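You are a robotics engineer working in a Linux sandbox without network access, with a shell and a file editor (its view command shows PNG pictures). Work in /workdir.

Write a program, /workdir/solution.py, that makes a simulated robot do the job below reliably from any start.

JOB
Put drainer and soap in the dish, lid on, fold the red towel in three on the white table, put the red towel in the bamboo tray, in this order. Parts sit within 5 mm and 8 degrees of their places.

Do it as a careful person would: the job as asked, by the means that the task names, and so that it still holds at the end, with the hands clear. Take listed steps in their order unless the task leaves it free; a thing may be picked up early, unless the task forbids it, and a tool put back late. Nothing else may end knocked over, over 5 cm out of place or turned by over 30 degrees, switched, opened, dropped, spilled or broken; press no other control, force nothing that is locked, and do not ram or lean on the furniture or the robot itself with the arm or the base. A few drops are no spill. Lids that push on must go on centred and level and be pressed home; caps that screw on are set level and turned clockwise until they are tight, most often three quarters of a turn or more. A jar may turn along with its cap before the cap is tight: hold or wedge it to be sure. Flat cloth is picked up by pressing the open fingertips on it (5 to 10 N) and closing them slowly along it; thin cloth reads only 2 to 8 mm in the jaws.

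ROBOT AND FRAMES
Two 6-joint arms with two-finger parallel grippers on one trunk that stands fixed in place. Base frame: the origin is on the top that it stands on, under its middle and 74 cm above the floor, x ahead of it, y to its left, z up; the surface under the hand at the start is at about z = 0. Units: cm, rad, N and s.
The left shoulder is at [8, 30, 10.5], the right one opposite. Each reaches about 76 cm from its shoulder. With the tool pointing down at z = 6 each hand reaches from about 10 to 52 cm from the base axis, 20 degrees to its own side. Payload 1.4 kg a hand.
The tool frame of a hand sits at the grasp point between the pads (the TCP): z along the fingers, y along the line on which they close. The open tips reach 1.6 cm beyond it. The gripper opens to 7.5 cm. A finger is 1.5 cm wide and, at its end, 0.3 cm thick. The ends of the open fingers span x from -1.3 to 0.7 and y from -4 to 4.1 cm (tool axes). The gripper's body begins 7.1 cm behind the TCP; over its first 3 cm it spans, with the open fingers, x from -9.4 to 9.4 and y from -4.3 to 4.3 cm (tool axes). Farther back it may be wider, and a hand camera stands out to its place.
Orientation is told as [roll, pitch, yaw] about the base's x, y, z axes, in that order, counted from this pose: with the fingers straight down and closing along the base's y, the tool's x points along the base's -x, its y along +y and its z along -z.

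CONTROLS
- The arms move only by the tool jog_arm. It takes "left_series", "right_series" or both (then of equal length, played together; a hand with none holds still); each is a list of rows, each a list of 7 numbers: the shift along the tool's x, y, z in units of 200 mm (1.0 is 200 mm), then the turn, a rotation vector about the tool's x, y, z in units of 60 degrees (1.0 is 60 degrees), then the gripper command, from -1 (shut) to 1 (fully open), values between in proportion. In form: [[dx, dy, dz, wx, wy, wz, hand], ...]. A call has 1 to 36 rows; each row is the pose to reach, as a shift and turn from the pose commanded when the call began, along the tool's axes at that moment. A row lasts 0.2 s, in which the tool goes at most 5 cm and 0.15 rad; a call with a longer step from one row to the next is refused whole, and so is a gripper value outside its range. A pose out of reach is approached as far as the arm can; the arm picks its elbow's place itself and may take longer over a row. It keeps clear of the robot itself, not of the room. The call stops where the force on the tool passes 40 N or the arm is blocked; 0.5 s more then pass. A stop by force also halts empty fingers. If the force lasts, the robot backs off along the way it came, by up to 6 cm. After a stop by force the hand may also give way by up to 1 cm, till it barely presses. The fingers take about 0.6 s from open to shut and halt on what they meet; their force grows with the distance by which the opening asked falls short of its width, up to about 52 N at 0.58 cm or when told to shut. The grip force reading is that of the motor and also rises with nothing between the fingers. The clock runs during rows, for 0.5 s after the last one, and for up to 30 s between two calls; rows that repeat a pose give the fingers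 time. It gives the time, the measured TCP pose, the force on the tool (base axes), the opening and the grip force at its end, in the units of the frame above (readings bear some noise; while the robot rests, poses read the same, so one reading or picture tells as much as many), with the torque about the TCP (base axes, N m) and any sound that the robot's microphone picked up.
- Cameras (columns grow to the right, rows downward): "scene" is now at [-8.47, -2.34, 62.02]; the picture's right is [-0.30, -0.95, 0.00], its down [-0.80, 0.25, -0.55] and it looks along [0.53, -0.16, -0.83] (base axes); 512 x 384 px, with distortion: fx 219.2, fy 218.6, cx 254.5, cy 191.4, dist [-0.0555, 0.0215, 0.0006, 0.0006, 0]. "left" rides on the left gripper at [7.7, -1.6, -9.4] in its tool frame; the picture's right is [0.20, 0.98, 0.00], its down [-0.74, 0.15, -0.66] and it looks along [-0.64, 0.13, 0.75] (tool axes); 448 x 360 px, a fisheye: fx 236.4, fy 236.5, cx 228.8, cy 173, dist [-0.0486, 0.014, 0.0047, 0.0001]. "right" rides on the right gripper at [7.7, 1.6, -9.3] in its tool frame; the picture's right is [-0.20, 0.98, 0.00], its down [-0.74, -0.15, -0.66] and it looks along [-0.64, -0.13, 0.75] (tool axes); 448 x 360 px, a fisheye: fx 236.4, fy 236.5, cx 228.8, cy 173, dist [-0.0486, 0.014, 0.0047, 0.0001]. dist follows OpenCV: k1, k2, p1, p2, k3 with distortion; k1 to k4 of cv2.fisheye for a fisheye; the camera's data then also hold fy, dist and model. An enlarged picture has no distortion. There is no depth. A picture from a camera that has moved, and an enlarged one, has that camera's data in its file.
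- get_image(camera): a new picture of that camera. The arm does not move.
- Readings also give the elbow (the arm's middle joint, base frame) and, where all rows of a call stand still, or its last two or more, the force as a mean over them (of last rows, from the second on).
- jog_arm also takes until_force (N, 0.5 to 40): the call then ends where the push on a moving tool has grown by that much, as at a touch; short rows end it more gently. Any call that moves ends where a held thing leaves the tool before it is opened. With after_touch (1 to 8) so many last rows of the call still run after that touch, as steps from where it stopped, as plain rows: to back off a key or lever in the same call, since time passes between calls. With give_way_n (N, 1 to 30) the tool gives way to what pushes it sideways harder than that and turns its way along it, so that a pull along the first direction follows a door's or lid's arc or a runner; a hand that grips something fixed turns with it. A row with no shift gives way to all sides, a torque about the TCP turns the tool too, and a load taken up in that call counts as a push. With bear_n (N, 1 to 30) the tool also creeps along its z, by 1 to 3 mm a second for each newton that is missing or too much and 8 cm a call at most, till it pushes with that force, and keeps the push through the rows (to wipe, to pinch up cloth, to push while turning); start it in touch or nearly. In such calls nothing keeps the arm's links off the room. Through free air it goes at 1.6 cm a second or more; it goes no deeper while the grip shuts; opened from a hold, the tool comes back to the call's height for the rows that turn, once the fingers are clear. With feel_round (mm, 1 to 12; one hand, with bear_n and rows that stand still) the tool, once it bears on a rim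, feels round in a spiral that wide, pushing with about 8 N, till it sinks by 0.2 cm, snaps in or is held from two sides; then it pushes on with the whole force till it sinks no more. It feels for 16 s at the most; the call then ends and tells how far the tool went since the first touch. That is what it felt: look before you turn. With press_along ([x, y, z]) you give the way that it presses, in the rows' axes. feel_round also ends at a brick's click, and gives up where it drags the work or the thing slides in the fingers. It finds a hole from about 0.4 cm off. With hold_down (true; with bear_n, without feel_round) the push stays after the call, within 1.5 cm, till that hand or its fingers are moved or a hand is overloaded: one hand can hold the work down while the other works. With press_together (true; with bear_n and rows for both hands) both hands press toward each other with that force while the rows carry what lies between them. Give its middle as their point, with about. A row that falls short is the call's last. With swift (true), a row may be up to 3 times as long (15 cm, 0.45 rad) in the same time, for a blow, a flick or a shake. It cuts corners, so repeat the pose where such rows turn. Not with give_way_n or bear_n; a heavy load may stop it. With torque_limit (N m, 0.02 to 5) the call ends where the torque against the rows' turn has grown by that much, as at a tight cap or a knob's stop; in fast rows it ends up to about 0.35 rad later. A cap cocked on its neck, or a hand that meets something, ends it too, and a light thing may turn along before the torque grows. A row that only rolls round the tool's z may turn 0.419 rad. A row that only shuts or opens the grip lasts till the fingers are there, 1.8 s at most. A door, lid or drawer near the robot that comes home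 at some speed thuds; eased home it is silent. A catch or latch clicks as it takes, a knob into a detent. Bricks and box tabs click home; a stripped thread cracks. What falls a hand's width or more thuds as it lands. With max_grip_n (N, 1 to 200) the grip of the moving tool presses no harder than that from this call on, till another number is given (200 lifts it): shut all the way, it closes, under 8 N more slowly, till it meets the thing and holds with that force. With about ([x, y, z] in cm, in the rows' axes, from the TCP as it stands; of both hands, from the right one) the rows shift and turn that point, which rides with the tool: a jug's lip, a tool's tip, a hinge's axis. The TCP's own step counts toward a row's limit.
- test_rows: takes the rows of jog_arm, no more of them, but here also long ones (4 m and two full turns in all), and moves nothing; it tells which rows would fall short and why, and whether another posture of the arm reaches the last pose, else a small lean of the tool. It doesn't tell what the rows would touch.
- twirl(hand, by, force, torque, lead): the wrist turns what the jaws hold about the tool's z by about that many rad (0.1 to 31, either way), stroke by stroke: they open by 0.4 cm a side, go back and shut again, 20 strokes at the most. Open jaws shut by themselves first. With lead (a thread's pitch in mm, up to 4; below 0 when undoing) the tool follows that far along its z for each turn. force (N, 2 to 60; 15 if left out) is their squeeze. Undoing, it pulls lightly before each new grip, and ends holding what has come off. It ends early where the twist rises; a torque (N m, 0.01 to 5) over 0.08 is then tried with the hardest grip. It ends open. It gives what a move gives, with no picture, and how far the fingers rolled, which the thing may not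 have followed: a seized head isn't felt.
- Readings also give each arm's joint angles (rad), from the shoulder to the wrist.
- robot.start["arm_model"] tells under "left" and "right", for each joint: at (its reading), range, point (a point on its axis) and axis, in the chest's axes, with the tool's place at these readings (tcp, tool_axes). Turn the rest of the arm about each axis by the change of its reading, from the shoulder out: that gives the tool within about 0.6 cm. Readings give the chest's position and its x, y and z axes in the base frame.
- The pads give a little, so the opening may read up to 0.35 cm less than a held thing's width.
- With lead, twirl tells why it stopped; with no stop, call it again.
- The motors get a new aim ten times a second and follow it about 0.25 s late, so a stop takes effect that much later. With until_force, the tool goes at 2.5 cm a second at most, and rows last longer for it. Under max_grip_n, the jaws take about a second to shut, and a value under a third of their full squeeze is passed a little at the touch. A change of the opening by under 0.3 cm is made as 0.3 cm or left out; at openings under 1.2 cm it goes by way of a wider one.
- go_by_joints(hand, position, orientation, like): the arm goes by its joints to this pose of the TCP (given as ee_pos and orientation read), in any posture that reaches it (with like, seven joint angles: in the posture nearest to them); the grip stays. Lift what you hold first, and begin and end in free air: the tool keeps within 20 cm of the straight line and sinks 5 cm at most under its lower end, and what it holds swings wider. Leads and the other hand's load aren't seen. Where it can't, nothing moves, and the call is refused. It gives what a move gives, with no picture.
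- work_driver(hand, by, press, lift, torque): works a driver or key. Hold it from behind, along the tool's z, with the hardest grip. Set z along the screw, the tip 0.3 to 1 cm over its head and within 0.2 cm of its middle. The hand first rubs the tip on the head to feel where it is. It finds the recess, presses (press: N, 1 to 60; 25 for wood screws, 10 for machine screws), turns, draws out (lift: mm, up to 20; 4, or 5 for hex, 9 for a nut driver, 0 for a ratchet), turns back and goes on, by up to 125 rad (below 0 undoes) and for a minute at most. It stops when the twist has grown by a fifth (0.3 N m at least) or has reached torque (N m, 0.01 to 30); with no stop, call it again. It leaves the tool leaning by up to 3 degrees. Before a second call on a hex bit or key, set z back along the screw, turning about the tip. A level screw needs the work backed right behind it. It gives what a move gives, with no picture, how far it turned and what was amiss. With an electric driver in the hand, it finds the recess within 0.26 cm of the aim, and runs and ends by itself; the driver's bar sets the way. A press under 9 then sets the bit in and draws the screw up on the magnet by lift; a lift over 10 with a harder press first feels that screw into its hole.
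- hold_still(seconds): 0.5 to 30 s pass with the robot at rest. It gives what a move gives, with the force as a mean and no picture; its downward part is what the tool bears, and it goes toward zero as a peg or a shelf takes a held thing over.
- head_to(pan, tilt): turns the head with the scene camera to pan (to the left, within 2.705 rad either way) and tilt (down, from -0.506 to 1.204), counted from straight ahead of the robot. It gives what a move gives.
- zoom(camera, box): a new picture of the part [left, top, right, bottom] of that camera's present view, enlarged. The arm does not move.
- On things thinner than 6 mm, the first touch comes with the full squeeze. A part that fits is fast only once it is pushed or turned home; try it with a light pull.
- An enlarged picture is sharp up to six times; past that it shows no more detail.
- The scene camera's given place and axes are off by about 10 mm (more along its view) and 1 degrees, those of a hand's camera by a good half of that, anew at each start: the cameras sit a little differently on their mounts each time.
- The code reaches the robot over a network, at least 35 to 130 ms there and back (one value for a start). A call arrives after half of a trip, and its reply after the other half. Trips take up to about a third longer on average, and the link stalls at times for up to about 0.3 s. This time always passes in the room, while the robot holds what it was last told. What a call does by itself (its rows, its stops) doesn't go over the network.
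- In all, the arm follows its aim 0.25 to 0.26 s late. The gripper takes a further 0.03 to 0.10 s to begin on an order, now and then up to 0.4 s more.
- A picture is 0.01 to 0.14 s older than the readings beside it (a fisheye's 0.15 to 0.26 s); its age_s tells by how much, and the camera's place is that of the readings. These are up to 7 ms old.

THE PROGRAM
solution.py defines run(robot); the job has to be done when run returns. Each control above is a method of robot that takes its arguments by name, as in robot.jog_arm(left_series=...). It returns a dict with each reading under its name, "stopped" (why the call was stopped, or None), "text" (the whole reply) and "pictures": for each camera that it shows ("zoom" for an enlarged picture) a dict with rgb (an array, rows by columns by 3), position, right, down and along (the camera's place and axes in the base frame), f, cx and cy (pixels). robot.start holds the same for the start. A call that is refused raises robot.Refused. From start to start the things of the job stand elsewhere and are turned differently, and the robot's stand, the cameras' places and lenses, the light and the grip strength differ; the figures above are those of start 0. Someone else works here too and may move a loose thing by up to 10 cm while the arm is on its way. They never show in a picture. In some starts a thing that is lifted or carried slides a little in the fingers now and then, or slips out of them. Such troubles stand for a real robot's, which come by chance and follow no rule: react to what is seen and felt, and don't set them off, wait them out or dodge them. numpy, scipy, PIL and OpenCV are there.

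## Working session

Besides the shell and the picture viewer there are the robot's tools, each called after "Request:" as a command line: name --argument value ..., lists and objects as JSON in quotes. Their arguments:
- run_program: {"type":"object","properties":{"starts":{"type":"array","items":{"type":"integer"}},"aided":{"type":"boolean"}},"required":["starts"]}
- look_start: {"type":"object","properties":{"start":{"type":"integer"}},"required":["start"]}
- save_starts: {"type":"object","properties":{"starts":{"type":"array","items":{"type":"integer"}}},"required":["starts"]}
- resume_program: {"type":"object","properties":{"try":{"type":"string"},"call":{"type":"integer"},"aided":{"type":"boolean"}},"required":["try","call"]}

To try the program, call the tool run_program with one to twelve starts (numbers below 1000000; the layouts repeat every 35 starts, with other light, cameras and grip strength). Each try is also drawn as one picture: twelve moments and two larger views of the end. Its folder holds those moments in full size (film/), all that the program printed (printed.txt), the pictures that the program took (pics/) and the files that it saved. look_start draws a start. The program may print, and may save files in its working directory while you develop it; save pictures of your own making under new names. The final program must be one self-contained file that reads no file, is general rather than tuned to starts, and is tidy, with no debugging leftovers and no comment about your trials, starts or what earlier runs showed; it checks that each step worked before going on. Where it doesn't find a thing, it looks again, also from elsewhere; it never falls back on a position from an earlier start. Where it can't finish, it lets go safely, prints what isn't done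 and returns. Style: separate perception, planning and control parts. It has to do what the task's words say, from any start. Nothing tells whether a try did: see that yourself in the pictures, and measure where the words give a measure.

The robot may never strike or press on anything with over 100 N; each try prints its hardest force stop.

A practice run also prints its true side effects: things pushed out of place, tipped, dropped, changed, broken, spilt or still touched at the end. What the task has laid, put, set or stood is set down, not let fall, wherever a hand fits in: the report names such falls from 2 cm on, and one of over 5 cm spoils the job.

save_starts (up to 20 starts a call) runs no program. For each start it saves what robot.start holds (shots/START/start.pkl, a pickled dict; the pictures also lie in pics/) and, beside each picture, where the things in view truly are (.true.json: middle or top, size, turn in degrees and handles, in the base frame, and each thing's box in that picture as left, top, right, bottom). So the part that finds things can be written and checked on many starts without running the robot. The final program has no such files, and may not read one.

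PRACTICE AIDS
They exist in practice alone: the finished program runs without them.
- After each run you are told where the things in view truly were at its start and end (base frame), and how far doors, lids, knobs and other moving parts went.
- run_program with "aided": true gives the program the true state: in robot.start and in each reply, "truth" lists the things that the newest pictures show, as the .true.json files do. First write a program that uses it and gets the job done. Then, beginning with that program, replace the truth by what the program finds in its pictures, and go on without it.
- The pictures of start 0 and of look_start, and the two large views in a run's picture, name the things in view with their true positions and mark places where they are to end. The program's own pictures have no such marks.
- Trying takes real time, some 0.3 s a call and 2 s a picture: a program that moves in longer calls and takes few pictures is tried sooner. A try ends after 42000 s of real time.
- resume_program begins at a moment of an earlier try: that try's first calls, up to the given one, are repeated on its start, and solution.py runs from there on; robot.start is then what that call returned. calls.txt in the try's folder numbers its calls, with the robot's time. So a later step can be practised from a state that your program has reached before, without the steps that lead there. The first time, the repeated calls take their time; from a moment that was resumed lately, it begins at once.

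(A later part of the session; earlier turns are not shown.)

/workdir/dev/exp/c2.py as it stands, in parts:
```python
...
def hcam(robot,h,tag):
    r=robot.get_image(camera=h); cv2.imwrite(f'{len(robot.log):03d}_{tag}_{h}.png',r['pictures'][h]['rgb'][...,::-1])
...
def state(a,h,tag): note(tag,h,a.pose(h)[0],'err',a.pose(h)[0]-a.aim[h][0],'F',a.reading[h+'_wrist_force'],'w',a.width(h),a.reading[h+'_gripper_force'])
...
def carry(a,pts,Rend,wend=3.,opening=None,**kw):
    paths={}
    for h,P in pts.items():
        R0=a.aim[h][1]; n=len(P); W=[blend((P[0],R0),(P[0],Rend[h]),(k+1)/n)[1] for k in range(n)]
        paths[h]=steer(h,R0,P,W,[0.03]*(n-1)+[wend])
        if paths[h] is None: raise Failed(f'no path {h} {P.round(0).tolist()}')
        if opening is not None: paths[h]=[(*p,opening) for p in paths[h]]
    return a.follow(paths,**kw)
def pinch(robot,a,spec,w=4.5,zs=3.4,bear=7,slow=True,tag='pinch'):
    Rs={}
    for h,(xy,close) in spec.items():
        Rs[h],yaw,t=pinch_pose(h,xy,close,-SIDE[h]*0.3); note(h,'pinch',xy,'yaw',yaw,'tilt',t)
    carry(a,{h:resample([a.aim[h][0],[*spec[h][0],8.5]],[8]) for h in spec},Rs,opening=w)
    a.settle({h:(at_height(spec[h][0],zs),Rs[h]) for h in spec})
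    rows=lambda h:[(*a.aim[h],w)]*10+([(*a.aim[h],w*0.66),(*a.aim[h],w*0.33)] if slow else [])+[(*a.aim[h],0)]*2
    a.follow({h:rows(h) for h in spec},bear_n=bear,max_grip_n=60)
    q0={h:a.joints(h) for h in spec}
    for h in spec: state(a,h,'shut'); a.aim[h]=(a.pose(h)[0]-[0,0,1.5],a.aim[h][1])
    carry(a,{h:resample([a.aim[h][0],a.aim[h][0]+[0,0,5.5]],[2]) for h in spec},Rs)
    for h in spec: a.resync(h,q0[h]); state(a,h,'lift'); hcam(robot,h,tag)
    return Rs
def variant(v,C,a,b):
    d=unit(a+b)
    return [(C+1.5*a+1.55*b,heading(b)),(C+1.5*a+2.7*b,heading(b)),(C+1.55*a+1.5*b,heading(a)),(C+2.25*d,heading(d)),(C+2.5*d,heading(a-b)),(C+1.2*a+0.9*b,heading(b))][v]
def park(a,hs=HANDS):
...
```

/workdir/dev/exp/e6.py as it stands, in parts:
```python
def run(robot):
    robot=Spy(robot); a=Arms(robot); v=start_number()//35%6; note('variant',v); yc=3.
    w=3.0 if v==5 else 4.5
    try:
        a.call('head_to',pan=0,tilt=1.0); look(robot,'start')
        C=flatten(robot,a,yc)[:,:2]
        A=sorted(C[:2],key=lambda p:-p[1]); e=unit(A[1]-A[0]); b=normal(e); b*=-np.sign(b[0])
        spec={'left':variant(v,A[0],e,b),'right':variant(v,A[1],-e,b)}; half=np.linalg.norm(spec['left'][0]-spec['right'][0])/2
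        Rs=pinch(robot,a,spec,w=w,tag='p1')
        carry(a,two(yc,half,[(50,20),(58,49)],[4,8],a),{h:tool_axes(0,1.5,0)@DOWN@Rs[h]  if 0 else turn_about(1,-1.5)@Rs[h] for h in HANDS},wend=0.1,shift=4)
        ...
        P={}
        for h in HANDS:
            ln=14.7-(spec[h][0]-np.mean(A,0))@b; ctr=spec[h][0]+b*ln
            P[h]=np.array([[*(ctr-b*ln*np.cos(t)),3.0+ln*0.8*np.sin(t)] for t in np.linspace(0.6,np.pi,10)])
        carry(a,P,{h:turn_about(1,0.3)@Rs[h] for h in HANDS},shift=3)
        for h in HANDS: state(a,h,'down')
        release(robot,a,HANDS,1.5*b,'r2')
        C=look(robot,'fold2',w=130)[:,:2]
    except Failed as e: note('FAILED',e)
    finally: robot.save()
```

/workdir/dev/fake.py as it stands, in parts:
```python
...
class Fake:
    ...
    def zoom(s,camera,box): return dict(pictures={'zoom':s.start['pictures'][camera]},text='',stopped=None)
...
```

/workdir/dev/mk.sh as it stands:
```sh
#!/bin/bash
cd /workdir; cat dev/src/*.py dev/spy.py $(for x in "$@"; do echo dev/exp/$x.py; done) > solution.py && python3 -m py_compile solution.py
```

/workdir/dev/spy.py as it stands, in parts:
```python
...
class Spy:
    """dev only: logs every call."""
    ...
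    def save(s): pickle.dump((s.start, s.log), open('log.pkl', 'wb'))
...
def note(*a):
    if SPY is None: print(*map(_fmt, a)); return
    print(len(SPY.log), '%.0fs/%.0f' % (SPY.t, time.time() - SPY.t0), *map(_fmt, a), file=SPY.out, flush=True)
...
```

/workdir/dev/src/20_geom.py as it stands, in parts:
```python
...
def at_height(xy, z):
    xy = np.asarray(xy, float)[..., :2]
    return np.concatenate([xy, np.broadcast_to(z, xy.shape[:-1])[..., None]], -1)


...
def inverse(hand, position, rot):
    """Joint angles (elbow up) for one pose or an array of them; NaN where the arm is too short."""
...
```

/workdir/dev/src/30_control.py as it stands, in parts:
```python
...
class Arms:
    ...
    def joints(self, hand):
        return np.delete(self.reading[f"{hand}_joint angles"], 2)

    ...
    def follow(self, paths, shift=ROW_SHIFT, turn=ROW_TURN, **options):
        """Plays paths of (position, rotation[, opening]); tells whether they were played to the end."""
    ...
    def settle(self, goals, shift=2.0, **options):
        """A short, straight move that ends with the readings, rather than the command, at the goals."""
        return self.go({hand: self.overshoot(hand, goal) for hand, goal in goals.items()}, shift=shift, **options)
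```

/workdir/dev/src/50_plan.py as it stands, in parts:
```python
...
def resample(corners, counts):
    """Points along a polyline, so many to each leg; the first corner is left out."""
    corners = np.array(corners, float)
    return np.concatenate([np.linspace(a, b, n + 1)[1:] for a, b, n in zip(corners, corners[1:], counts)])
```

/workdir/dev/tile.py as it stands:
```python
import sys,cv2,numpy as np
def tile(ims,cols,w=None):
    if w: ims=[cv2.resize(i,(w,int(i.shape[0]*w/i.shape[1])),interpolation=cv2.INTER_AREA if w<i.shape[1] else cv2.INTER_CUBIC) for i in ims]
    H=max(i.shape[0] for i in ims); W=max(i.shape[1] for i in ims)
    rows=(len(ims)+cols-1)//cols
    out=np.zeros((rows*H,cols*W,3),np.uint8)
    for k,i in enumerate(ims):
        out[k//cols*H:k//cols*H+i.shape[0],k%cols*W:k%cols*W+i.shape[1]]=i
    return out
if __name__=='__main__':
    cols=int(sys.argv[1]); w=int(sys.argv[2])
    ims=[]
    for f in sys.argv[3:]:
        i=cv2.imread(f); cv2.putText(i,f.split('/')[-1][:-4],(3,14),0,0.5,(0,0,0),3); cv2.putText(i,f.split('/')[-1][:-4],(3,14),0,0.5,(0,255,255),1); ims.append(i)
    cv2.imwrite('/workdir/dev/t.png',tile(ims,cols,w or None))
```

Request:
run_program --starts '[22,57,92,127,162,197]' --aided true

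```text
start 22: the program crashed; ended at 27 s after 11 calls; force stops 0; side effects: welcome towel is still touched; picture: runs/011_start22/film.png
truly, at the start (base frame, cm): teal soap dish middle [40.7, -32.2, 0.7], turned 68.0 degrees; slatted soap drainer middle [54.8, -23.7, 0.7], turned -55.0 degrees; purple soap bar middle [40.3, -18.0, 1.0], turned 157.0 degrees; teal china lid middle [19.0, -24.3, 3.2], turned 99.0 degrees; red towel middle [36.9, 2.7, 1.9], its own corners [[49.1, 10.4, 0.3], [33.4, 8.9, 0.4], [17.2, -0.2, 3.1], [43.8, -9.5, 0.3]], 32% lying open; white table top [31.4, 6.0, 0.0], turned 81.0 degrees; bamboo tray inside top [47.0, 38.8, 0.6], turned 67.0 degrees; bamboo tray middle [47.0, 38.8, 1.4], turned 67.0 degrees
truly, at the end (base frame, cm): teal soap dish middle [40.7, -32.2, 0.7], turned 68.0 degrees; slatted soap drainer middle [54.8, -23.7, 0.7], turned -55.0 degrees; purple soap bar middle [40.3, -18.0, 1.0], turned 157.0 degrees; teal china lid middle [19.0, -24.3, 3.2], turned 99.0 degrees; red towel middle [59.5, 2.0, 30.7], its own corners [[63.2, -12.4, 9.1], [61.4, 15.3, 6.9], [60.8, 13.4, 46.2], [56.0, -10.0, 48.8]], 8% lying open; white table top [31.4, 6.0, 0.0], turned 81.0 degrees; bamboo tray inside top [47.0, 38.8, 0.6], turned 67.0 degrees
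Traceback (most recent call last):
  File "solution.py", line 436, in run
    C=flatten(robot,a,yc)[:,:2]
      ~~~~~~~^^^^^^^^^^^^
  File "solution.py", line 427, in flatten
    look(robot,'hang0',(58,yc,27),260)
    ~~~~^^^^^^^^^^^^^^^^^^^^^^^^^^^^^^
  File "solution.py", line 373, in look
    r=robot.zoom(camera='scene',box=[float(cx-w/2),float(cy-w*3/8),float(cx+w/2),float(cy+w*3/8)])
  File "solution.py", line 350, in g
    r = f(**kw); s.last = r; s.t = r.get('time', s.t)
Refused: -38.65805389849788 is not a number from 0 to 384

start 57: the program crashed; ended at 22 s after 11 calls; force stops 0; side effects: welcome towel is still touched; picture: runs/011_start57/film.png
truly, at the start (base frame, cm): teal soap dish middle [40.7, -32.2, 0.7], turned 68.0 degrees; slatted soap drainer middle [54.8, -23.7, 0.7], turned -55.0 degrees; purple soap bar middle [40.3, -18.0, 1.0], turned 157.0 degrees; teal china lid middle [19.0, -24.3, 3.2], turned 99.0 degrees; red towel middle [36.9, 2.7, 1.9], its own corners [[49.1, 10.4, 0.3], [33.4, 8.9, 0.4], [17.2, -0.2, 3.1], [43.8, -9.5, 0.3]], 32% lying open; white table top [31.4, 6.0, 0.0], turned 81.0 degrees; bamboo tray inside top [47.0, 38.8, 0.6], turned 67.0 degrees; bamboo tray middle [47.0, 38.8, 1.4], turned 67.0 degrees
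truly, at the end (base frame, cm): teal soap dish middle [40.7, -32.2, 0.7], turned 68.0 degrees; slatted soap drainer middle [54.8, -23.7, 0.7], turned -55.0 degrees; purple soap bar middle [40.3, -18.0, 1.0], turned 157.0 degrees; teal china lid middle [19.0, -24.3, 3.2], turned 99.0 degrees; red towel middle [59.5, 1.2, 32.5], its own corners [[58.2, -15.7, 12.6], [61.2, 12.6, 7.6], [60.5, 13.8, 46.7], [58.8, -9.9, 48.7]], 9% lying open; white table top [31.4, 6.0, 0.0], turned 81.0 degrees; bamboo tray inside top [47.0, 38.8, 0.6], turned 67.0 degrees
Traceback (most recent call last):
  File "solution.py", line 436, in run
    C=flatten(robot,a,yc)[:,:2]
      ~~~~~~~^^^^^^^^^^^^
  File "solution.py", line 427, in flatten
    look(robot,'hang0',(58,yc,27),260)
    ~~~~^^^^^^^^^^^^^^^^^^^^^^^^^^^^^^
  File "solution.py", line 373, in look
    r=robot.zoom(camera='scene',box=[float(cx-w/2),float(cy-w*3/8),float(cx+w/2),float(cy+w*3/8)])
  File "solution.py", line 350, in g
    r = f(**kw); s.last = r; s.t = r.get('time', s.t)
Refused: -37.079104557966446 is not a number from 0 to 384

start 92: the program crashed; ended at 24 s after 11 calls; force stops 0; side effects: welcome towel is still touched; picture: runs/011_start92/film.png
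truly, at the start (base frame, cm): teal soap dish middle [40.7, -32.2, 0.7], turned 68.0 degrees; slatted soap drainer middle [54.8, -23.7, 0.7], turned -55.0 degrees; purple soap bar middle [40.3, -18.0, 1.0], turned 157.0 degrees; teal china lid middle [19.0, -24.3, 3.2], turned 99.0 degrees; red towel middle [36.9, 2.7, 1.9], its own corners [[49.1, 10.4, 0.3], [33.4, 8.9, 0.4], [17.2, -0.2, 3.1], [43.8, -9.5, 0.3]], 32% lying open; white table top [31.4, 6.0, 0.0], turned 81.0 degrees; bamboo tray inside top [47.0, 38.8, 0.6], turned 67.0 degrees; bamboo tray middle [47.0, 38.8, 1.4], turned 67.0 degrees
truly, at the end (base frame, cm): teal soap dish middle [40.7, -32.2, 0.7], turned 68.0 degrees; slatted soap drainer middle [54.8, -23.7, 0.7], turned -55.0 degrees; purple soap bar middle [40.3, -18.0, 1.0], turned 157.0 degrees; teal china lid middle [19.0, -24.3, 3.2], turned 99.0 degrees; red towel middle [59.5, 0.5, 32.3], its own corners [[54.9, -15.9, 12.7], [61.0, 11.5, 7.1], [60.1, 13.1, 46.2], [58.8, -10.4, 48.7]], 10% lying open; white table top [31.4, 6.0, 0.0], turned 81.0 degrees; bamboo tray inside top [47.0, 38.8, 0.6], turned 67.0 degrees
Traceback (most recent call last):
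  File "solution.py", line 436, in run
    C=flatten(robot,a,yc)[:,:2]
      ~~~~~~~^^^^^^^^^^^^
  File "solution.py", line 427, in flatten
    look(robot,'hang0',(58,yc,27),260)
    ~~~~^^^^^^^^^^^^^^^^^^^^^^^^^^^^^^
  File "solution.py", line 373, in look
    r=robot.zoom(camera='scene',box=[float(cx-w/2),float(cy-w*3/8),float(cx+w/2),float(cy+w*3/8)])
  File "solution.py", line 350, in g
    r = f(**kw); s.last = r; s.t = r.get('time', s.t)
Refused: -20.013980410285498 is not a number from 0 to 384

start 127: the program crashed; ended at 21 s after 11 calls; force stops 0; side effects: welcome towel is still touched; picture: runs/011_start127/film.png
truly, at the start (base frame, cm): teal soap dish middle [40.7, -32.2, 0.7], turned 68.0 degrees; slatted soap drainer middle [54.8, -23.7, 0.7], turned -55.0 degrees; purple soap bar middle [40.3, -18.0, 1.0], turned 157.0 degrees; teal china lid middle [19.0, -24.3, 3.2], turned 99.0 degrees; red towel middle [36.9, 2.7, 1.9], its own corners [[49.1, 10.4, 0.3], [33.4, 8.9, 0.4], [17.2, -0.2, 3.1], [43.8, -9.5, 0.3]], 32% lying open; white table top [31.4, 6.0, 0.0], turned 81.0 degrees; bamboo tray inside top [47.0, 38.8, 0.6], turned 67.0 degrees; bamboo tray middle [47.0, 38.8, 1.4], turned 67.0 degrees
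truly, at the end (base frame, cm): teal soap dish middle [40.7, -32.2, 0.7], turned 68.0 degrees; slatted soap drainer middle [54.8, -23.7, 0.7], turned -55.0 degrees; purple soap bar middle [40.3, -18.0, 1.0], turned 157.0 degrees; teal china lid middle [19.0, -24.3, 3.2], turned 99.0 degrees; red towel middle [59.7, -0.3, 32.6], its own corners [[67.2, -10.2, 14.6], [59.9, 7.8, 6.2], [61.0, 13.4, 45.8], [58.6, -10.1, 48.3]], 10% lying open; white table top [31.4, 6.0, 0.0], turned 81.0 degrees; bamboo tray inside top [47.0, 38.8, 0.6], turned 67.0 degrees
Traceback (most recent call last):
  File "solution.py", line 436, in run
    C=flatten(robot,a,yc)[:,:2]
      ~~~~~~~^^^^^^^^^^^^
  File "solution.py", line 427, in flatten
    look(robot,'hang0',(58,yc,27),260)
    ~~~~^^^^^^^^^^^^^^^^^^^^^^^^^^^^^^
  File "solution.py", line 373, in look
    r=robot.zoom(camera='scene',box=[float(cx-w/2),float(cy-w*3/8),float(cx+w/2),float(cy+w*3/8)])
  File "solution.py", line 350, in g
    r = f(**kw); s.last = r; s.t = r.get('time', s.t)
Refused: -28.950366981656146 is not a number from 0 to 384

start 162: the program crashed; ended at 22 s after 11 calls; force stops 0; side effects: welcome towel is still touched; picture: runs/011_start162/film.png
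truly, at the start (base frame, cm): teal soap dish middle [40.7, -32.2, 0.7], turned 68.0 degrees; slatted soap drainer middle [54.8, -23.7, 0.7], turned -55.0 degrees; purple soap bar middle [40.3, -18.0, 1.0], turned 157.0 degrees; teal china lid middle [19.0, -24.3, 3.2], turned 99.0 degrees; red towel middle [36.9, 2.7, 1.9], its own corners [[49.1, 10.4, 0.3], [33.4, 8.9, 0.4], [17.2, -0.2, 3.1], [43.8, -9.5, 0.3]], 32% lying open; white table top [31.4, 6.0, 0.0], turned 81.0 degrees; bamboo tray inside top [47.0, 38.8, 0.6], turned 67.0 degrees; bamboo tray middle [47.0, 38.8, 1.4], turned 67.0 degrees
truly, at the end (base frame, cm): teal soap dish middle [40.7, -32.2, 0.7], turned 68.0 degrees; slatted soap drainer middle [54.8, -23.7, 0.7], turned -55.0 degrees; purple soap bar middle [40.3, -18.0, 1.0], turned 157.0 degrees; teal china lid middle [19.0, -24.3, 3.2], turned 99.0 degrees; red towel middle [59.7, 0.3, 33.0], its own corners [[65.0, -13.6, 14.3], [61.0, 9.9, 7.3], [61.1, 13.5, 47.1], [58.8, -10.2, 48.7]], 10% lying open; white table top [31.4, 6.0, 0.0], turned 81.0 degrees; bamboo tray inside top [47.0, 38.8, 0.6], turned 67.0 degrees
Traceback (most recent call last):
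  File "solution.py", line 436, in run
    C=flatten(robot,a,yc)[:,:2]
      ~~~~~~~^^^^^^^^^^^^
  File "solution.py", line 427, in flatten
    look(robot,'hang0',(58,yc,27),260)
    ~~~~^^^^^^^^^^^^^^^^^^^^^^^^^^^^^^
  File "solution.py", line 373, in look
    r=robot.zoom(camera='scene',box=[float(cx-w/2),float(cy-w*3/8),float(cx+w/2),float(cy+w*3/8)])
  File "solution.py", line 350, in g
    r = f(**kw); s.last = r; s.t = r.get('time', s.t)
Refused: -30.523861278499297 is not a number from 0 to 384

start 197: the program crashed; ended at 23 s after 11 calls; force stops 0; side effects: welcome towel is still touched; picture: runs/011_start197/film.png
truly, at the start (base frame, cm): teal soap dish middle [40.7, -32.2, 0.7], turned 68.0 degrees; slatted soap drainer middle [54.8, -23.7, 0.7], turned -55.0 degrees; purple soap bar middle [40.3, -18.0, 1.0], turned 157.0 degrees; teal china lid middle [19.0, -24.3, 3.2], turned 99.0 degrees; red towel middle [36.9, 2.7, 1.9], its own corners [[49.1, 10.4, 0.3], [33.4, 8.9, 0.4], [17.2, -0.2, 3.1], [43.8, -9.5, 0.3]], 32% lying open; white table top [31.4, 6.0, 0.0], turned 81.0 degrees; bamboo tray inside top [47.0, 38.8, 0.6], turned 67.0 degrees; bamboo tray middle [47.0, 38.8, 1.4], turned 67.0 degrees
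truly, at the end (base frame, cm): teal soap dish middle [40.7, -32.2, 0.7], turned 68.0 degrees; slatted soap drainer middle [54.8, -23.7, 0.7], turned -55.0 degrees; purple soap bar middle [40.3, -18.0, 1.0], turned 157.0 degrees; teal china lid middle [19.0, -24.3, 3.2], turned 99.0 degrees; red towel middle [59.2, -0.5, 33.1], its own corners [[67.6, -11.5, 15.2], [60.7, 7.3, 6.8], [60.3, 13.5, 46.6], [58.3, -9.8, 48.6]], 10% lying open; white table top [31.4, 6.0, 0.0], turned 81.0 degrees; bamboo tray inside top [47.0, 38.8, 0.6], turned 67.0 degrees
Traceback (most recent call last):
  File "solution.py", line 436, in run
    C=flatten(robot,a,yc)[:,:2]
      ~~~~~~~^^^^^^^^^^^^
  File "solution.py", line 427, in flatten
    look(robot,'hang0',(58,yc,27),260)
    ~~~~^^^^^^^^^^^^^^^^^^^^^^^^^^^^^^
  File "solution.py", line 373, in look
    r=robot.zoom(camera='scene',box=[float(cx-w/2),float(cy-w*3/8),float(cx+w/2),float(cy+w*3/8)])
  File "solution.py", line 350, in g
    r = f(**kw); s.last = r; s.t = r.get('time', s.t)
Refused: -54.98143464698569 is not a number from 0 to 384
```

```bash
cd /workdir && cat runs/011_start22/out.txt runs/011_start197/out.txt | cut -c1-160; ls runs/011_start22 runs/011_start22/film; python3 dev/tile.py 6 320 $(for s in 22 57 92 127 162 197; do ls runs/011_start$s/film/* | tail -1; done) $(for s in 22 57 92 127 162 197; do ls runs/011_start$s/*p0_right.png; done) $(for s in 22 57 92 127 162 197; do ls runs/011_start$s/*p0_left.png; done)
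```

```text
0 0s/0 variant 0
3 1s/3 start [[49.10,10.40,0.30],[33.40,8.90,0.40],[17.20,-0.20,3.10],[43.80,-9.50,0.30]] 0.32 6.10
3 1s/3 start [[49.10,10.40,0.30],[33.40,8.90,0.40],[17.20,-0.20,3.10],[43.80,-9.50,0.30]] 0.32 6.10
3 1s/3 right pinch [42.41,-7.42] yaw 1.79 tilt 0.00
3 1s/3 left pinch [19.58,0.56] yaw -1.26 tilt 0.00
6 20s/154 shut right [42.5,-7.58,1.82] err [0.15,-0.12,-1.21] F [1.40,1.70,9.10] w 0.61 8.60
6 20s/154 shut left [19.69,0.72,2.16] err [0.28,0.1,-1.0] F [0.50,0.50,9.90] w 0.65 5.70
7 22s/169 lift right [42.15,-7.86,4.07] err [-0.04,0.04,-0.22] F [-1.50,-0.20,-2.50] w 0.58 5.90
8 22s/170 lift left [19.68,0.8,4.92] err [-0.07,0.11,-0.64] F [0.50,0.10,-3.60] w 0.36 50.60
0 0s/0 variant 5
3 1s/3 start [[49.10,10.40,0.30],[33.40,8.90,0.40],[17.20,-0.20,3.10],[43.80,-9.50,0.30]] 0.32 6.10
3 1s/3 start [[49.10,10.40,0.30],[33.40,8.90,0.40],[17.20,-0.20,3.10],[43.80,-9.50,0.30]] 0.32 6.10
3 1s/3 right pinch [42.41,-7.42] yaw 1.79 tilt 0.00
3 1s/3 left pinch [19.58,0.56] yaw -1.26 tilt 0.00
6 16s/111 shut right [42.82,-7.24,1.98] err [0.54,0.11,-1.05] F [0.30,0.10,9.50] w 0.36 51.10
6 16s/111 shut left [19.61,0.74,2.17] err [0.2,0.12,-0.99] F [0.50,-1.30,10.30] w 0.53 9.20
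7 17s/124 lift right [42.26,-7.64,4.2] err [-0.0,0.08,-0.05] F [-4.40,-3.70,-4.40] w 0.36 51.30
8 17s/126 lift left [19.61,0.97,5.24] err [-0.03,0.08,-0.63] F [0.20,-0.60,-3.60] w 0.50 7.90
runs/011_start22:
003_start.png
008_p0_right.png
009_p0_left.png
calls.txt
film
film.png
log.pkl
out.txt
pics
printed.txt
solution.py

runs/011_start22/film:
00_0s.png
01_0s.png
02_1s.png
03_1s.png
04_7s.png
05_7s.png
06_20s.png
07_20s.png
08_27s.png
09_27s.png
10_27s.png
11_27s.png
```

View /workdir/dev/t.png

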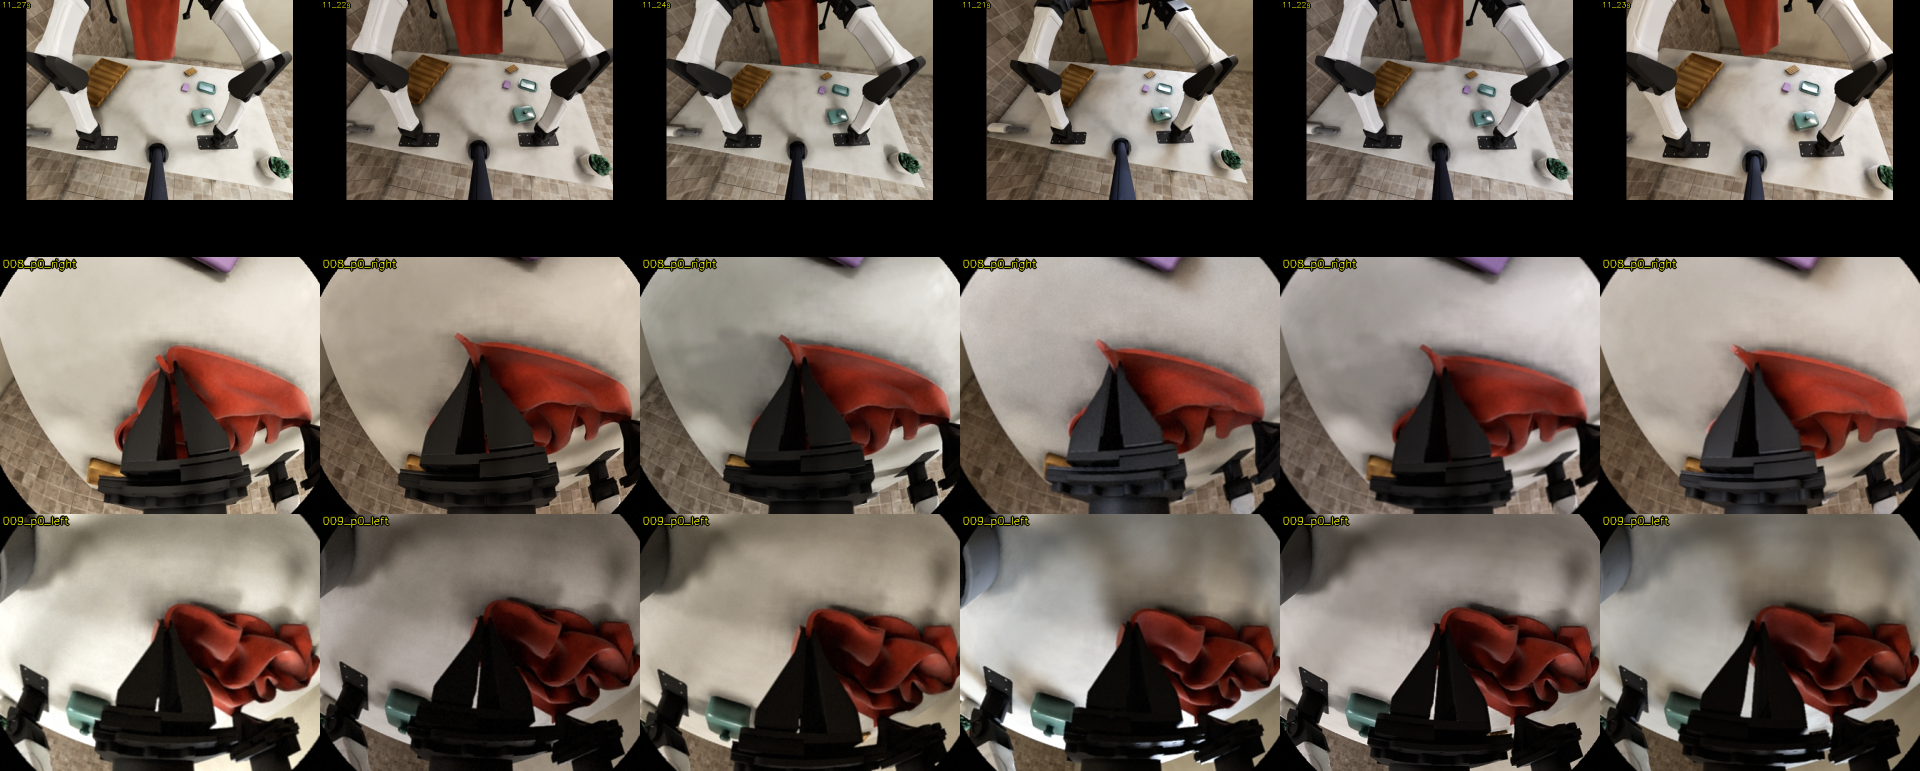

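```bash
cd /workdir && cat runs/011_start22/calls.txt | tr '\n' ';'; echo; cat runs/011_start127/calls.txt | tr '\n' ';'; echo; grep -h -E "shut|lift" runs/011_start*/out.txt | cut -c1-120; python3 - <<'E'
import pickle
st,log=pickle.load(open('runs/011_start22/log.pkl','rb'))
print([l for l in log[5][3]['text'].split('\n') if not l.startswith(('left_','right_','chest','head','time'))])
E
python3 - <<'E'
import re
s=open('/workdir/dev/exp/c2.py').read()
s=s.replace("    r=robot.zoom(camera='scene',box=","    cx=np.clip(cx,w/2+.01,511.9-w/2); cy=np.clip(cy,w*3/8+.01,383.9-w*3/8)\n    r=robot.zoom(camera='scene',box=")
open('/workdir/dev/exp/c2.py','w').write(s)
s=open('/workdir/dev/spy.py').read()
s+='''def guarded(f):
    def run(robot):
        import traceback
        robot = Spy(robot)
        try: f(robot)
        except Exception as e: note('CRASH' if not isinstance(e, Failed) else 'FAILED', traceback.format_exc()[-700:])
        finally: robot.save()
    return run
'''
open('/workdir/dev/spy.py','w').write(s)
s=open('/workdir/dev/exp/e6.py').read()
s=s.replace("def run(robot):\n    robot=Spy(robot); ","@guarded\ndef run(robot):\n    ").replace("    try:\n","    if 1:\n").replace("    except Failed as e: note('FAILED',e)\n    finally: robot.save()\n","")
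open('/workdir/dev/exp/e6.py','w').write(s)
E
```

```text
1 1.2 s head_to;2 1.3 s get_image;3 1.3 s zoom;4 5.2 s jog_arm;5 6.6 s jog_arm;6 20.1 s jog_arm;7 21.6 s jog_arm;8 21.7 s get_image;9 21.7 s get_image;10 27.2 s jog_arm;
1 1.2 s head_to;2 1.2 s get_image;3 1.3 s zoom;4 5.1 s jog_arm;5 6.3 s jog_arm;6 14.6 s jog_arm;7 15.6 s jog_arm;8 15.6 s get_image;9 15.7 s get_image;10 21.1 s jog_arm;
6 15s/98 shut right [42.92,-7.19,2.07] err [0.68,0.09,-0.96] F [0.20,0.70,9.40] w 0.37 51.30
6 15s/98 shut left [19.76,0.73,2.18] err [0.33,0.1,-0.98] F [1.20,-1.60,9.50] w 0.37 50.80
7 16s/110 lift right [42.19,-7.63,4.48] err [-0.04,0.07,-0.18] F [-2.20,-2.30,-3.40] w 0.37 50.40
8 16s/112 lift left [19.6,0.81,4.97] err [-0.06,0.11,-0.65] F [0.10,2.60,-3.80] w 0.37 51.00
6 16s/106 shut right [42.87,-7.32,2.12] err [0.63,-0.04,-0.91] F [1.70,2.00,10.00] w 0.43 18.90
6 16s/106 shut left [19.69,0.59,2.17] err [0.28,-0.03,-0.99] F [1.20,-1.30,9.30] w 0.36 51.10
7 17s/117 lift right [42.29,-7.61,4.77] err [-0.02,0.08,-0.12] F [-2.30,-1.10,-1.60] w 0.43 18.30
8 17s/118 lift left [19.69,0.78,5.02] err [-0.08,0.04,-0.65] F [2.00,-2.50,-2.90] w 0.36 51.10
6 16s/111 shut right [42.82,-7.24,1.98] err [0.54,0.11,-1.05] F [0.30,0.10,9.50] w 0.36 51.10
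6 16s/111 shut left [19.61,0.74,2.17] err [0.2,0.12,-0.99] F [0.50,-1.30,10.30] w 0.53 9.20
7 17s/124 lift right [42.26,-7.64,4.2] err [-0.0,0.08,-0.05] F [-4.40,-3.70,-4.40] w 0.36 51.30
8 17s/126 lift left [19.61,0.97,5.24] err [-0.03,0.08,-0.63] F [0.20,-0.60,-3.60] w 0.50 7.90
6 20s/154 shut right [42.5,-7.58,1.82] err [0.15,-0.12,-1.21] F [1.40,1.70,9.10] w 0.61 8.60
6 20s/154 shut left [19.69,0.72,2.16] err [0.28,0.1,-1.0] F [0.50,0.50,9.90] w 0.65 5.70
7 22s/169 lift right [42.15,-7.86,4.07] err [-0.04,0.04,-0.22] F [-1.50,-0.20,-2.50] w 0.58 5.90
8 22s/170 lift left [19.68,0.8,4.92] err [-0.07,0.11,-0.64] F [0.50,0.10,-3.60] w 0.36 50.60
6 16s/117 shut right [42.72,-7.29,2.0] err [0.38,0.15,-1.02] F [2.90,2.40,10.50] w 0.51 7.30
6 16s/117 shut left [19.78,0.72,2.15] err [0.39,0.1,-1.01] F [0.70,-1.90,10.30] w 0.37 51.00
7 16s/129 lift right [42.25,-7.56,4.61] err [0.03,-0.03,-0.23] F [-4.60,-3.30,-2.80] w 0.51 6.80
8 16s/130 lift left [19.82,0.74,4.96] err [-0.08,0.05,-0.64] F [0.10,0.40,-3.40] w 0.37 50.80
6 16s/109 shut right [42.81,-7.33,2.02] err [0.58,-0.04,-1.01] F [2.20,0.50,10.40] w 0.51 7.70
6 16s/109 shut left [19.76,0.7,2.17] err [0.37,0.08,-0.99] F [2.20,-2.00,9.80] w 0.65 5.90
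7 18s/124 lift right [42.23,-7.6,4.44] err [-0.02,0.06,-0.21] F [-2.50,-1.70,-2.60] w 0.51 7.70
8 18s/126 lift left [19.78,0.67,5.11] err [-0.1,0.07,-0.65] F [0.60,-0.50,-2.90] w 0.37 51.10
["left joints allow a turn about the tool's z of: [1.92, -2.269]", "right joints allow a turn about the tool's z of: [3.316, -0.873]"]
```

```bash
cd /workdir && python3 - <<'E'
s=open('/workdir/dev/exp/c2.py').read()
i=s.index("    a.settle({h:(at_height(spec[h][0],zs)"); j=s.index("    return Rs\ndef variant")
s=s[:i]+'''    a.settle({h:(at_height(spec[h][0],zs),Rs[h]) for h in spec})
    base={h:a.aim[h] for h in spec}
    for h in spec: state(a,h,'near')
    ws=np.arange(w-0.45,1.29,-0.45)
    def rows(h):
        p,R=base[h]; return [(at_height(p,z),R,w) for z in np.linspace(p[2],zp,4)[1:]]+[(at_height(p,zp-0.03*(k%2)),R,x) for k,x in enumerate([w,w,*ws])]+[(at_height(p,zp),R,0)]*2
    a.follow({h:rows(h) for h in spec})
    for h in spec: state(a,h,'shut'); note('q',inverse(h,*a.aim[h])-a.joints(h))
    carry(a,{h:resample([a.aim[h][0],at_height(a.aim[h][0],5.5)],[2]) for h in spec},Rs)
    for h in spec: state(a,h,'lift'); hcam(robot,h,tag)
'''+s[j:]
s=s.replace("zs=3.4,bear=7,slow=True,","zs=3.4,zp=0.0,")
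open('/workdir/dev/exp/c2.py','w').write(s)
E
dev/mk.sh c2 e6 && python3 dev/fake.py 22 "
old=G['look']
def look(robot,tag,*a,**k):
    return np.array([[52,-12,.3],[52,18,.3],[52,18,.3],[52,-12,.3]]) if tag!='start' else None
G['look']=look" | cut -c1-170 | tail -3
```

```text
35 64s/1 down left [24.15,16.5,3.0] err [0.0,-0.0,0.0] F [-0.30,-0.30,-0.30] w 0.40 0.10
35 64s/1 down right [24.15,-10.5,3.0] err [-0.0,0.0,0.0] F [0.50,0.20,0.40] w 0.40 0.00
```

Request:
run_program --starts '[22,57,92,127,162,197]' --aided true

```text
start 22: the program ran to its end; ended at 87 s after 48 calls; force stops 0; side effects: none; picture: runs/012_start22/film.png
truly, at the start (base frame, cm): teal soap dish middle [40.7, -32.2, 0.7], turned 68.0 degrees; slatted soap drainer middle [54.8, -23.7, 0.7], turned -55.0 degrees; purple soap bar middle [40.3, -18.0, 1.0], turned 157.0 degrees; teal china lid middle [19.0, -24.3, 3.2], turned 99.0 degrees; red towel middle [36.9, 2.7, 1.9], its own corners [[49.1, 10.4, 0.3], [33.4, 8.9, 0.4], [17.2, -0.2, 3.1], [43.8, -9.5, 0.3]], 32% lying open; white table top [31.4, 6.0, 0.0], turned 81.0 degrees; bamboo tray inside top [47.0, 38.8, 0.6], turned 67.0 degrees; bamboo tray middle [47.0, 38.8, 1.4], turned 67.0 degrees
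truly, at the end (base frame, cm): teal soap dish middle [40.7, -32.2, 0.7], turned 68.0 degrees; slatted soap drainer middle [54.8, -23.7, 0.7], turned -55.0 degrees; purple soap bar middle [40.3, -18.0, 1.0], turned 157.0 degrees; teal china lid middle [19.0, -24.3, 3.2], turned 99.0 degrees; red towel middle [33.7, -4.9, 1.5], its own corners [[27.3, -12.9, 0.8], [30.3, 4.3, 0.5], [49.2, -6.0, 0.3], [51.2, -11.4, 0.7]], 34% lying open; white table top [31.4, 6.0, 0.0], turned 81.0 degrees; bamboo tray inside top [47.0, 38.8, 0.6], turned 67.0 degrees; bamboo tray middle [47.0, 38.8, 1.4], turned 67.0 degrees

start 57: the program ran to its end; ended at 91 s after 48 calls; force stops 0; side effects: none; picture: runs/012_start57/film.png
truly, at the start (base frame, cm): teal soap dish middle [40.7, -32.2, 0.7], turned 68.0 degrees; slatted soap drainer middle [54.8, -23.7, 0.7], turned -55.0 degrees; purple soap bar middle [40.3, -18.0, 1.0], turned 157.0 degrees; teal china lid middle [19.0, -24.3, 3.2], turned 99.0 degrees; red towel middle [36.9, 2.7, 1.9], its own corners [[49.1, 10.4, 0.3], [33.4, 8.9, 0.4], [17.2, -0.2, 3.1], [43.8, -9.5, 0.3]], 32% lying open; white table top [31.4, 6.0, 0.0], turned 81.0 degrees; bamboo tray inside top [47.0, 38.8, 0.6], turned 67.0 degrees; bamboo tray middle [47.0, 38.8, 1.4], turned 67.0 degrees
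truly, at the end (base frame, cm): teal soap dish middle [40.7, -32.2, 0.7], turned 68.0 degrees; slatted soap drainer middle [54.8, -23.7, 0.7], turned -55.0 degrees; purple soap bar middle [40.3, -18.0, 1.0], turned 157.0 degrees; teal china lid middle [19.0, -24.3, 3.2], turned 99.0 degrees; red towel middle [21.5, 2.6, 1.4], its own corners [[15.2, -7.6, 3.9], [16.0, 19.8, 0.9], [36.0, -1.2, 0.4], [14.1, -11.0, 2.9]], 40% lying open; white table top [31.4, 6.0, 0.0], turned 81.0 degrees; bamboo tray inside top [47.0, 38.8, 0.6], turned 67.0 degrees; bamboo tray middle [47.0, 38.8, 1.4], turned 67.0 degrees

start 92: the program ran to its end; ended at 85 s after 48 calls; force stops 0; side effects: welcome towel is still touched; picture: runs/012_start92/film.png
truly, at the start (base frame, cm): teal soap dish middle [40.7, -32.2, 0.7], turned 68.0 degrees; slatted soap drainer middle [54.8, -23.7, 0.7], turned -55.0 degrees; purple soap bar middle [40.3, -18.0, 1.0], turned 157.0 degrees; teal china lid middle [19.0, -24.3, 3.2], turned 99.0 degrees; red towel middle [36.9, 2.7, 1.9], its own corners [[49.1, 10.4, 0.3], [33.4, 8.9, 0.4], [17.2, -0.2, 3.1], [43.8, -9.5, 0.3]], 32% lying open; white table top [31.4, 6.0, 0.0], turned 81.0 degrees; bamboo tray inside top [47.0, 38.8, 0.6], turned 67.0 degrees; bamboo tray middle [47.0, 38.8, 1.4], turned 67.0 degrees
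truly, at the end (base frame, cm): teal soap dish middle [40.7, -32.2, 0.7], turned 68.0 degrees; slatted soap drainer middle [54.8, -23.7, 0.7], turned -55.0 degrees; purple soap bar middle [40.3, -18.0, 1.0], turned 157.0 degrees; teal china lid middle [19.0, -24.3, 3.2], turned 99.0 degrees; red towel middle [17.5, 5.7, 0.6], its own corners [[41.2, -7.2, 0.3], [36.3, 22.2, 0.3], [-7.1, 13.7, -4.3], [5.9, -7.1, 0.6]], 78% lying open; white table top [31.4, 6.0, 0.0], turned 81.0 degrees; bamboo tray inside top [47.0, 38.8, 0.6], turned 67.0 degrees; succulent middle [-6.0, -49.7, 5.3], turned 81.0 degrees

start 127: the program ran to its end; ended at 30 s after 18 calls; force stops 0; side effects: none; picture: runs/012_start127/film.png
truly, at the start (base frame, cm): teal soap dish middle [40.7, -32.2, 0.7], turned 68.0 degrees; slatted soap drainer middle [54.8, -23.7, 0.7], turned -55.0 degrees; purple soap bar middle [40.3, -18.0, 1.0], turned 157.0 degrees; teal china lid middle [19.0, -24.3, 3.2], turned 99.0 degrees; red towel middle [36.9, 2.7, 1.9], its own corners [[49.1, 10.4, 0.3], [33.4, 8.9, 0.4], [17.2, -0.2, 3.1], [43.8, -9.5, 0.3]], 32% lying open; white table top [31.4, 6.0, 0.0], turned 81.0 degrees; bamboo tray inside top [47.0, 38.8, 0.6], turned 67.0 degrees; bamboo tray middle [47.0, 38.8, 1.4], turned 67.0 degrees
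truly, at the end (base frame, cm): teal soap dish middle [40.7, -32.2, 0.7], turned 68.0 degrees; slatted soap drainer middle [54.8, -23.7, 0.7], turned -55.0 degrees; purple soap bar middle [40.3, -18.0, 1.0], turned 157.0 degrees; teal china lid middle [19.0, -24.3, 3.2], turned 99.0 degrees; red towel middle [36.9, 2.7, 1.8], its own corners [[49.1, 10.4, 0.3], [33.4, 8.9, 0.4], [17.5, -0.2, 0.3], [44.1, -10.2, 0.3]], 33% lying open; white table top [31.4, 6.0, 0.0], turned 81.0 degrees; bamboo tray inside top [47.0, 38.8, 0.6], turned 67.0 degrees; bamboo tray middle [47.0, 38.8, 1.4], turned 67.0 degrees

start 162: the program ran to its end; ended at 93 s after 48 calls; force stops 0; side effects: none; picture: runs/012_start162/film.png
truly, at the start (base frame, cm): teal soap dish middle [40.7, -32.2, 0.7], turned 68.0 degrees; slatted soap drainer middle [54.8, -23.7, 0.7], turned -55.0 degrees; purple soap bar middle [40.3, -18.0, 1.0], turned 157.0 degrees; teal china lid middle [19.0, -24.3, 3.2], turned 99.0 degrees; red towel middle [36.9, 2.7, 1.9], its own corners [[49.1, 10.4, 0.3], [33.4, 8.9, 0.4], [17.2, -0.2, 3.1], [43.8, -9.5, 0.3]], 32% lying open; white table top [31.4, 6.0, 0.0], turned 81.0 degrees; bamboo tray inside top [47.0, 38.8, 0.6], turned 67.0 degrees; bamboo tray middle [47.0, 38.8, 1.4], turned 67.0 degrees
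truly, at the end (base frame, cm): teal soap dish middle [40.7, -32.2, 0.7], turned 68.0 degrees; slatted soap drainer middle [54.8, -23.7, 0.7], turned -55.0 degrees; purple soap bar middle [40.3, -18.0, 1.0], turned 157.0 degrees; teal china lid middle [19.0, -24.3, 3.2], turned 99.0 degrees; red towel middle [40.4, -10.3, 1.4], its own corners [[38.0, -8.9, 4.0], [35.0, -3.2, 0.3], [46.5, -4.4, 0.3], [59.9, -5.3, 0.3]], 38% lying open; white table top [31.4, 6.0, 0.0], turned 81.0 degrees; bamboo tray inside top [47.0, 38.8, 0.6], turned 67.0 degrees; bamboo tray middle [47.0, 38.8, 1.4], turned 67.0 degrees

start 197: the program ran to its end; ended at 68 s after 35 calls; force stops 0; side effects: none; picture: runs/012_start197/film.png
truly, at the start (base frame, cm): teal soap dish middle [40.7, -32.2, 0.7], turned 68.0 degrees; slatted soap drainer middle [54.8, -23.7, 0.7], turned -55.0 degrees; purple soap bar middle [40.3, -18.0, 1.0], turned 157.0 degrees; teal china lid middle [19.0, -24.3, 3.2], turned 99.0 degrees; red towel middle [36.9, 2.7, 1.9], its own corners [[49.1, 10.4, 0.3], [33.4, 8.9, 0.4], [17.2, -0.2, 3.1], [43.8, -9.5, 0.3]], 32% lying open; white table top [31.4, 6.0, 0.0], turned 81.0 degrees; bamboo tray inside top [47.0, 38.8, 0.6], turned 67.0 degrees; bamboo tray middle [47.0, 38.8, 1.4], turned 67.0 degrees
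truly, at the end (base frame, cm): teal soap dish middle [40.7, -32.2, 0.7], turned 68.0 degrees; slatted soap drainer middle [54.8, -23.7, 0.7], turned -55.0 degrees; purple soap bar middle [40.3, -18.0, 1.0], turned 157.0 degrees; teal china lid middle [19.0, -24.3, 3.2], turned 99.0 degrees; red towel middle [45.5, 16.3, 1.6], its own corners [[28.3, 12.9, 0.4], [40.1, 17.4, 3.6], [56.1, 11.3, 0.8], [56.4, 6.7, 0.6]], 32% lying open; white table top [31.4, 6.0, 0.0], turned 81.0 degrees; bamboo tray inside top [47.0, 38.8, 0.6], turned 67.0 degrees; bamboo tray middle [47.0, 38.8, 1.4], turned 67.0 degrees
```

```bash
cd /workdir && for s in 22 57 92 127 162 197; do echo == $s; grep -E "shut|lift|hang|flat0|laid|fold|!" runs/012_start$s/out.txt | sed 's/err.*F/F/' | head -7 | cut -c1-130; done; python3 dev/tile.py 6 320 $(for k in p0_right p0_left hang0 flat0; do for s in 22 57 92 127 162 197; do ls runs/012_start$s/*$k.png; done; done)
```

```text
== 22
6 21s/170 shut right [42.72,-7.39,1.99] F [-0.70,0.40,7.10] w 0.72 18.10
6 21s/170 shut left [19.74,0.77,2.14] F [0.60,0.10,11.40] w 0.50 10.50
7 22s/182 lift right [42.21,-7.78,4.69] F [-3.80,-1.90,-3.30] w 0.47 6.60
8 22s/183 lift left [19.69,0.93,4.81] F [-0.10,0.50,-4.30] w 0.50 8.60
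11 28s/241 hang0 [[59.10,-12.60,8.30],[59.80,15.90,6.10],[60.70,13.90,46.10],[57.20,-9.80,47.80]] 0.11 51.30
18 40s/331 flat0 [[49.20,-12.00,0.30],[49.30,17.10,0.30],[17.40,16.80,1.10],[16.80,-11.20,1.40]] 0.76 3.70
21 55s/452 shut left [48.66,15.47,2.19] F [2.70,-2.00,7.80] w 0.00 39.50
== 57
6 21s/163 shut right [42.99,-7.45,2.11] F [1.80,0.80,6.70] w 0.48 10.70
6 21s/163 shut left [19.73,0.64,2.13] F [1.90,-3.00,11.90] w 0.39 51.00
7 22s/173 lift right [42.13,-7.89,4.15] F [-2.30,-1.70,-2.50] w 0.48 10.10
8 22s/174 lift left [19.74,0.82,4.74] F [-0.30,0.40,-4.30] w 0.37 50.80
11 28s/227 hang0 [[55.20,-15.40,12.60],[62.90,11.80,7.40],[61.40,13.60,46.80],[59.10,-10.00,48.70]] 0.10 52.60
18 40s/312 flat0 [[45.10,-12.80,0.30],[49.30,14.50,0.30],[16.00,17.00,0.30],[17.90,-10.10,1.30]] 0.70 3.60
21 54s/430 shut left [46.66,13.34,2.1] F [0.50,0.80,6.70] w 0.46 16.30
== 92
6 16s/112 shut right [42.83,-7.27,2.23] F [0.80,-0.90,7.40] w 0.48 11.90
6 16s/112 shut left [19.86,0.55,2.15] F [3.10,-2.50,12.00] w 0.54 11.10
7 17s/124 lift right [42.16,-7.43,4.71] F [-4.30,-3.10,-3.60] w 0.48 12.10
8 17s/126 lift left [19.64,0.93,4.67] F [1.00,-1.30,-4.60] w 0.51 9.40
11 22s/180 hang0 [[57.30,-16.90,12.70],[60.30,10.50,6.40],[61.10,13.60,46.10],[59.10,-10.00,48.50]] 0.10 52.50
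18 35s/268 flat0 [[47.80,-16.50,0.30],[50.60,13.20,0.30],[14.60,16.20,0.30],[16.40,-10.60,0.30]] 0.70 3.50
21 43s/310 ! jog_arm stopped in row 11 (left hand): the held thing left the tool; the commanded pose is now the measured one 
== 127
6 11s/63 ! jog_arm stopped in row 12 (right hand): the held thing left the tool; the commanded pose is now the measured one 
6 11s/63 shut right [42.18,-7.51,2.11] F [0.00,1.30,0.80] w 1.18 0.30
6 11s/63 shut left [19.95,0.91,2.49] F [0.60,-1.50,0.80] w 1.22 0.10
7 12s/72 lift right [42.24,-7.52,4.76] F [6.40,6.30,0.30] w 4.48 0.20
8 12s/74 lift left [19.99,0.9,4.9] F [-0.10,-2.00,-3.20] w 4.51 0.00
11 18s/86 hang0 [[49.10,10.40,0.30],[33.40,8.90,0.40],[17.50,-0.20,0.30],[44.10,-10.20,0.30]] 0.33 6.10
18 30s/114 flat0 [[49.10,10.40,0.30],[33.40,8.90,0.40],[17.50,-0.20,0.30],[44.10,-10.20,0.30]] 0.33 6.10
== 162
6 13s/85 shut right [42.8,-7.26,1.88] F [-3.90,-2.80,5.10] w 0.27 51.20
6 13s/85 shut left [19.76,0.67,2.15] F [1.40,-1.50,11.10] w 0.38 51.10
7 14s/97 lift right [42.24,-7.48,4.83] F [-3.40,-2.40,-2.50] w 0.25 50.80
8 14s/98 lift left [19.71,0.77,4.64] F [2.10,-1.30,-3.40] w 0.36 51.10
11 19s/153 hang0 [[62.60,-8.00,5.40],[56.80,19.80,7.70],[60.10,13.30,45.80],[56.90,-9.40,48.30]] 0.11 50.80
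18 36s/280 flat0 [[56.20,-5.80,0.30],[49.00,23.00,0.30],[16.50,17.20,0.30],[25.20,-9.90,1.50]] 0.76 4.20
21 50s/362 shut left [48.05,20.34,1.81] F [2.90,-0.20,8.10] w 0.31 5.90
== 197
6 16s/109 shut right [42.78,-7.29,2.2] F [1.90,1.00,7.20] w 0.46 12.80
6 16s/109 shut left [19.76,0.82,2.14] F [1.30,-2.20,12.60] w 0.53 10.70
7 17s/121 lift right [42.24,-7.44,4.76] F [3.40,1.80,-2.60] w 0.46 12.80
8 17s/123 lift left [19.74,0.89,4.75] F [1.70,-3.50,-2.90] w 0.50 9.00
11 22s/180 hang0 [[59.40,-17.10,12.60],[60.70,11.00,6.50],[60.60,13.70,46.50],[59.00,-10.10,48.40]] 0.10 52.40
18 40s/325 flat0 [[46.10,-16.60,0.30],[52.10,12.60,0.30],[14.70,16.60,0.30],[17.60,-11.80,2.10]] 0.71 4.10
21 48s/357 shut left [50.74,11.2,2.04] F [2.50,0.10,7.10] w 0.22 51.00
```

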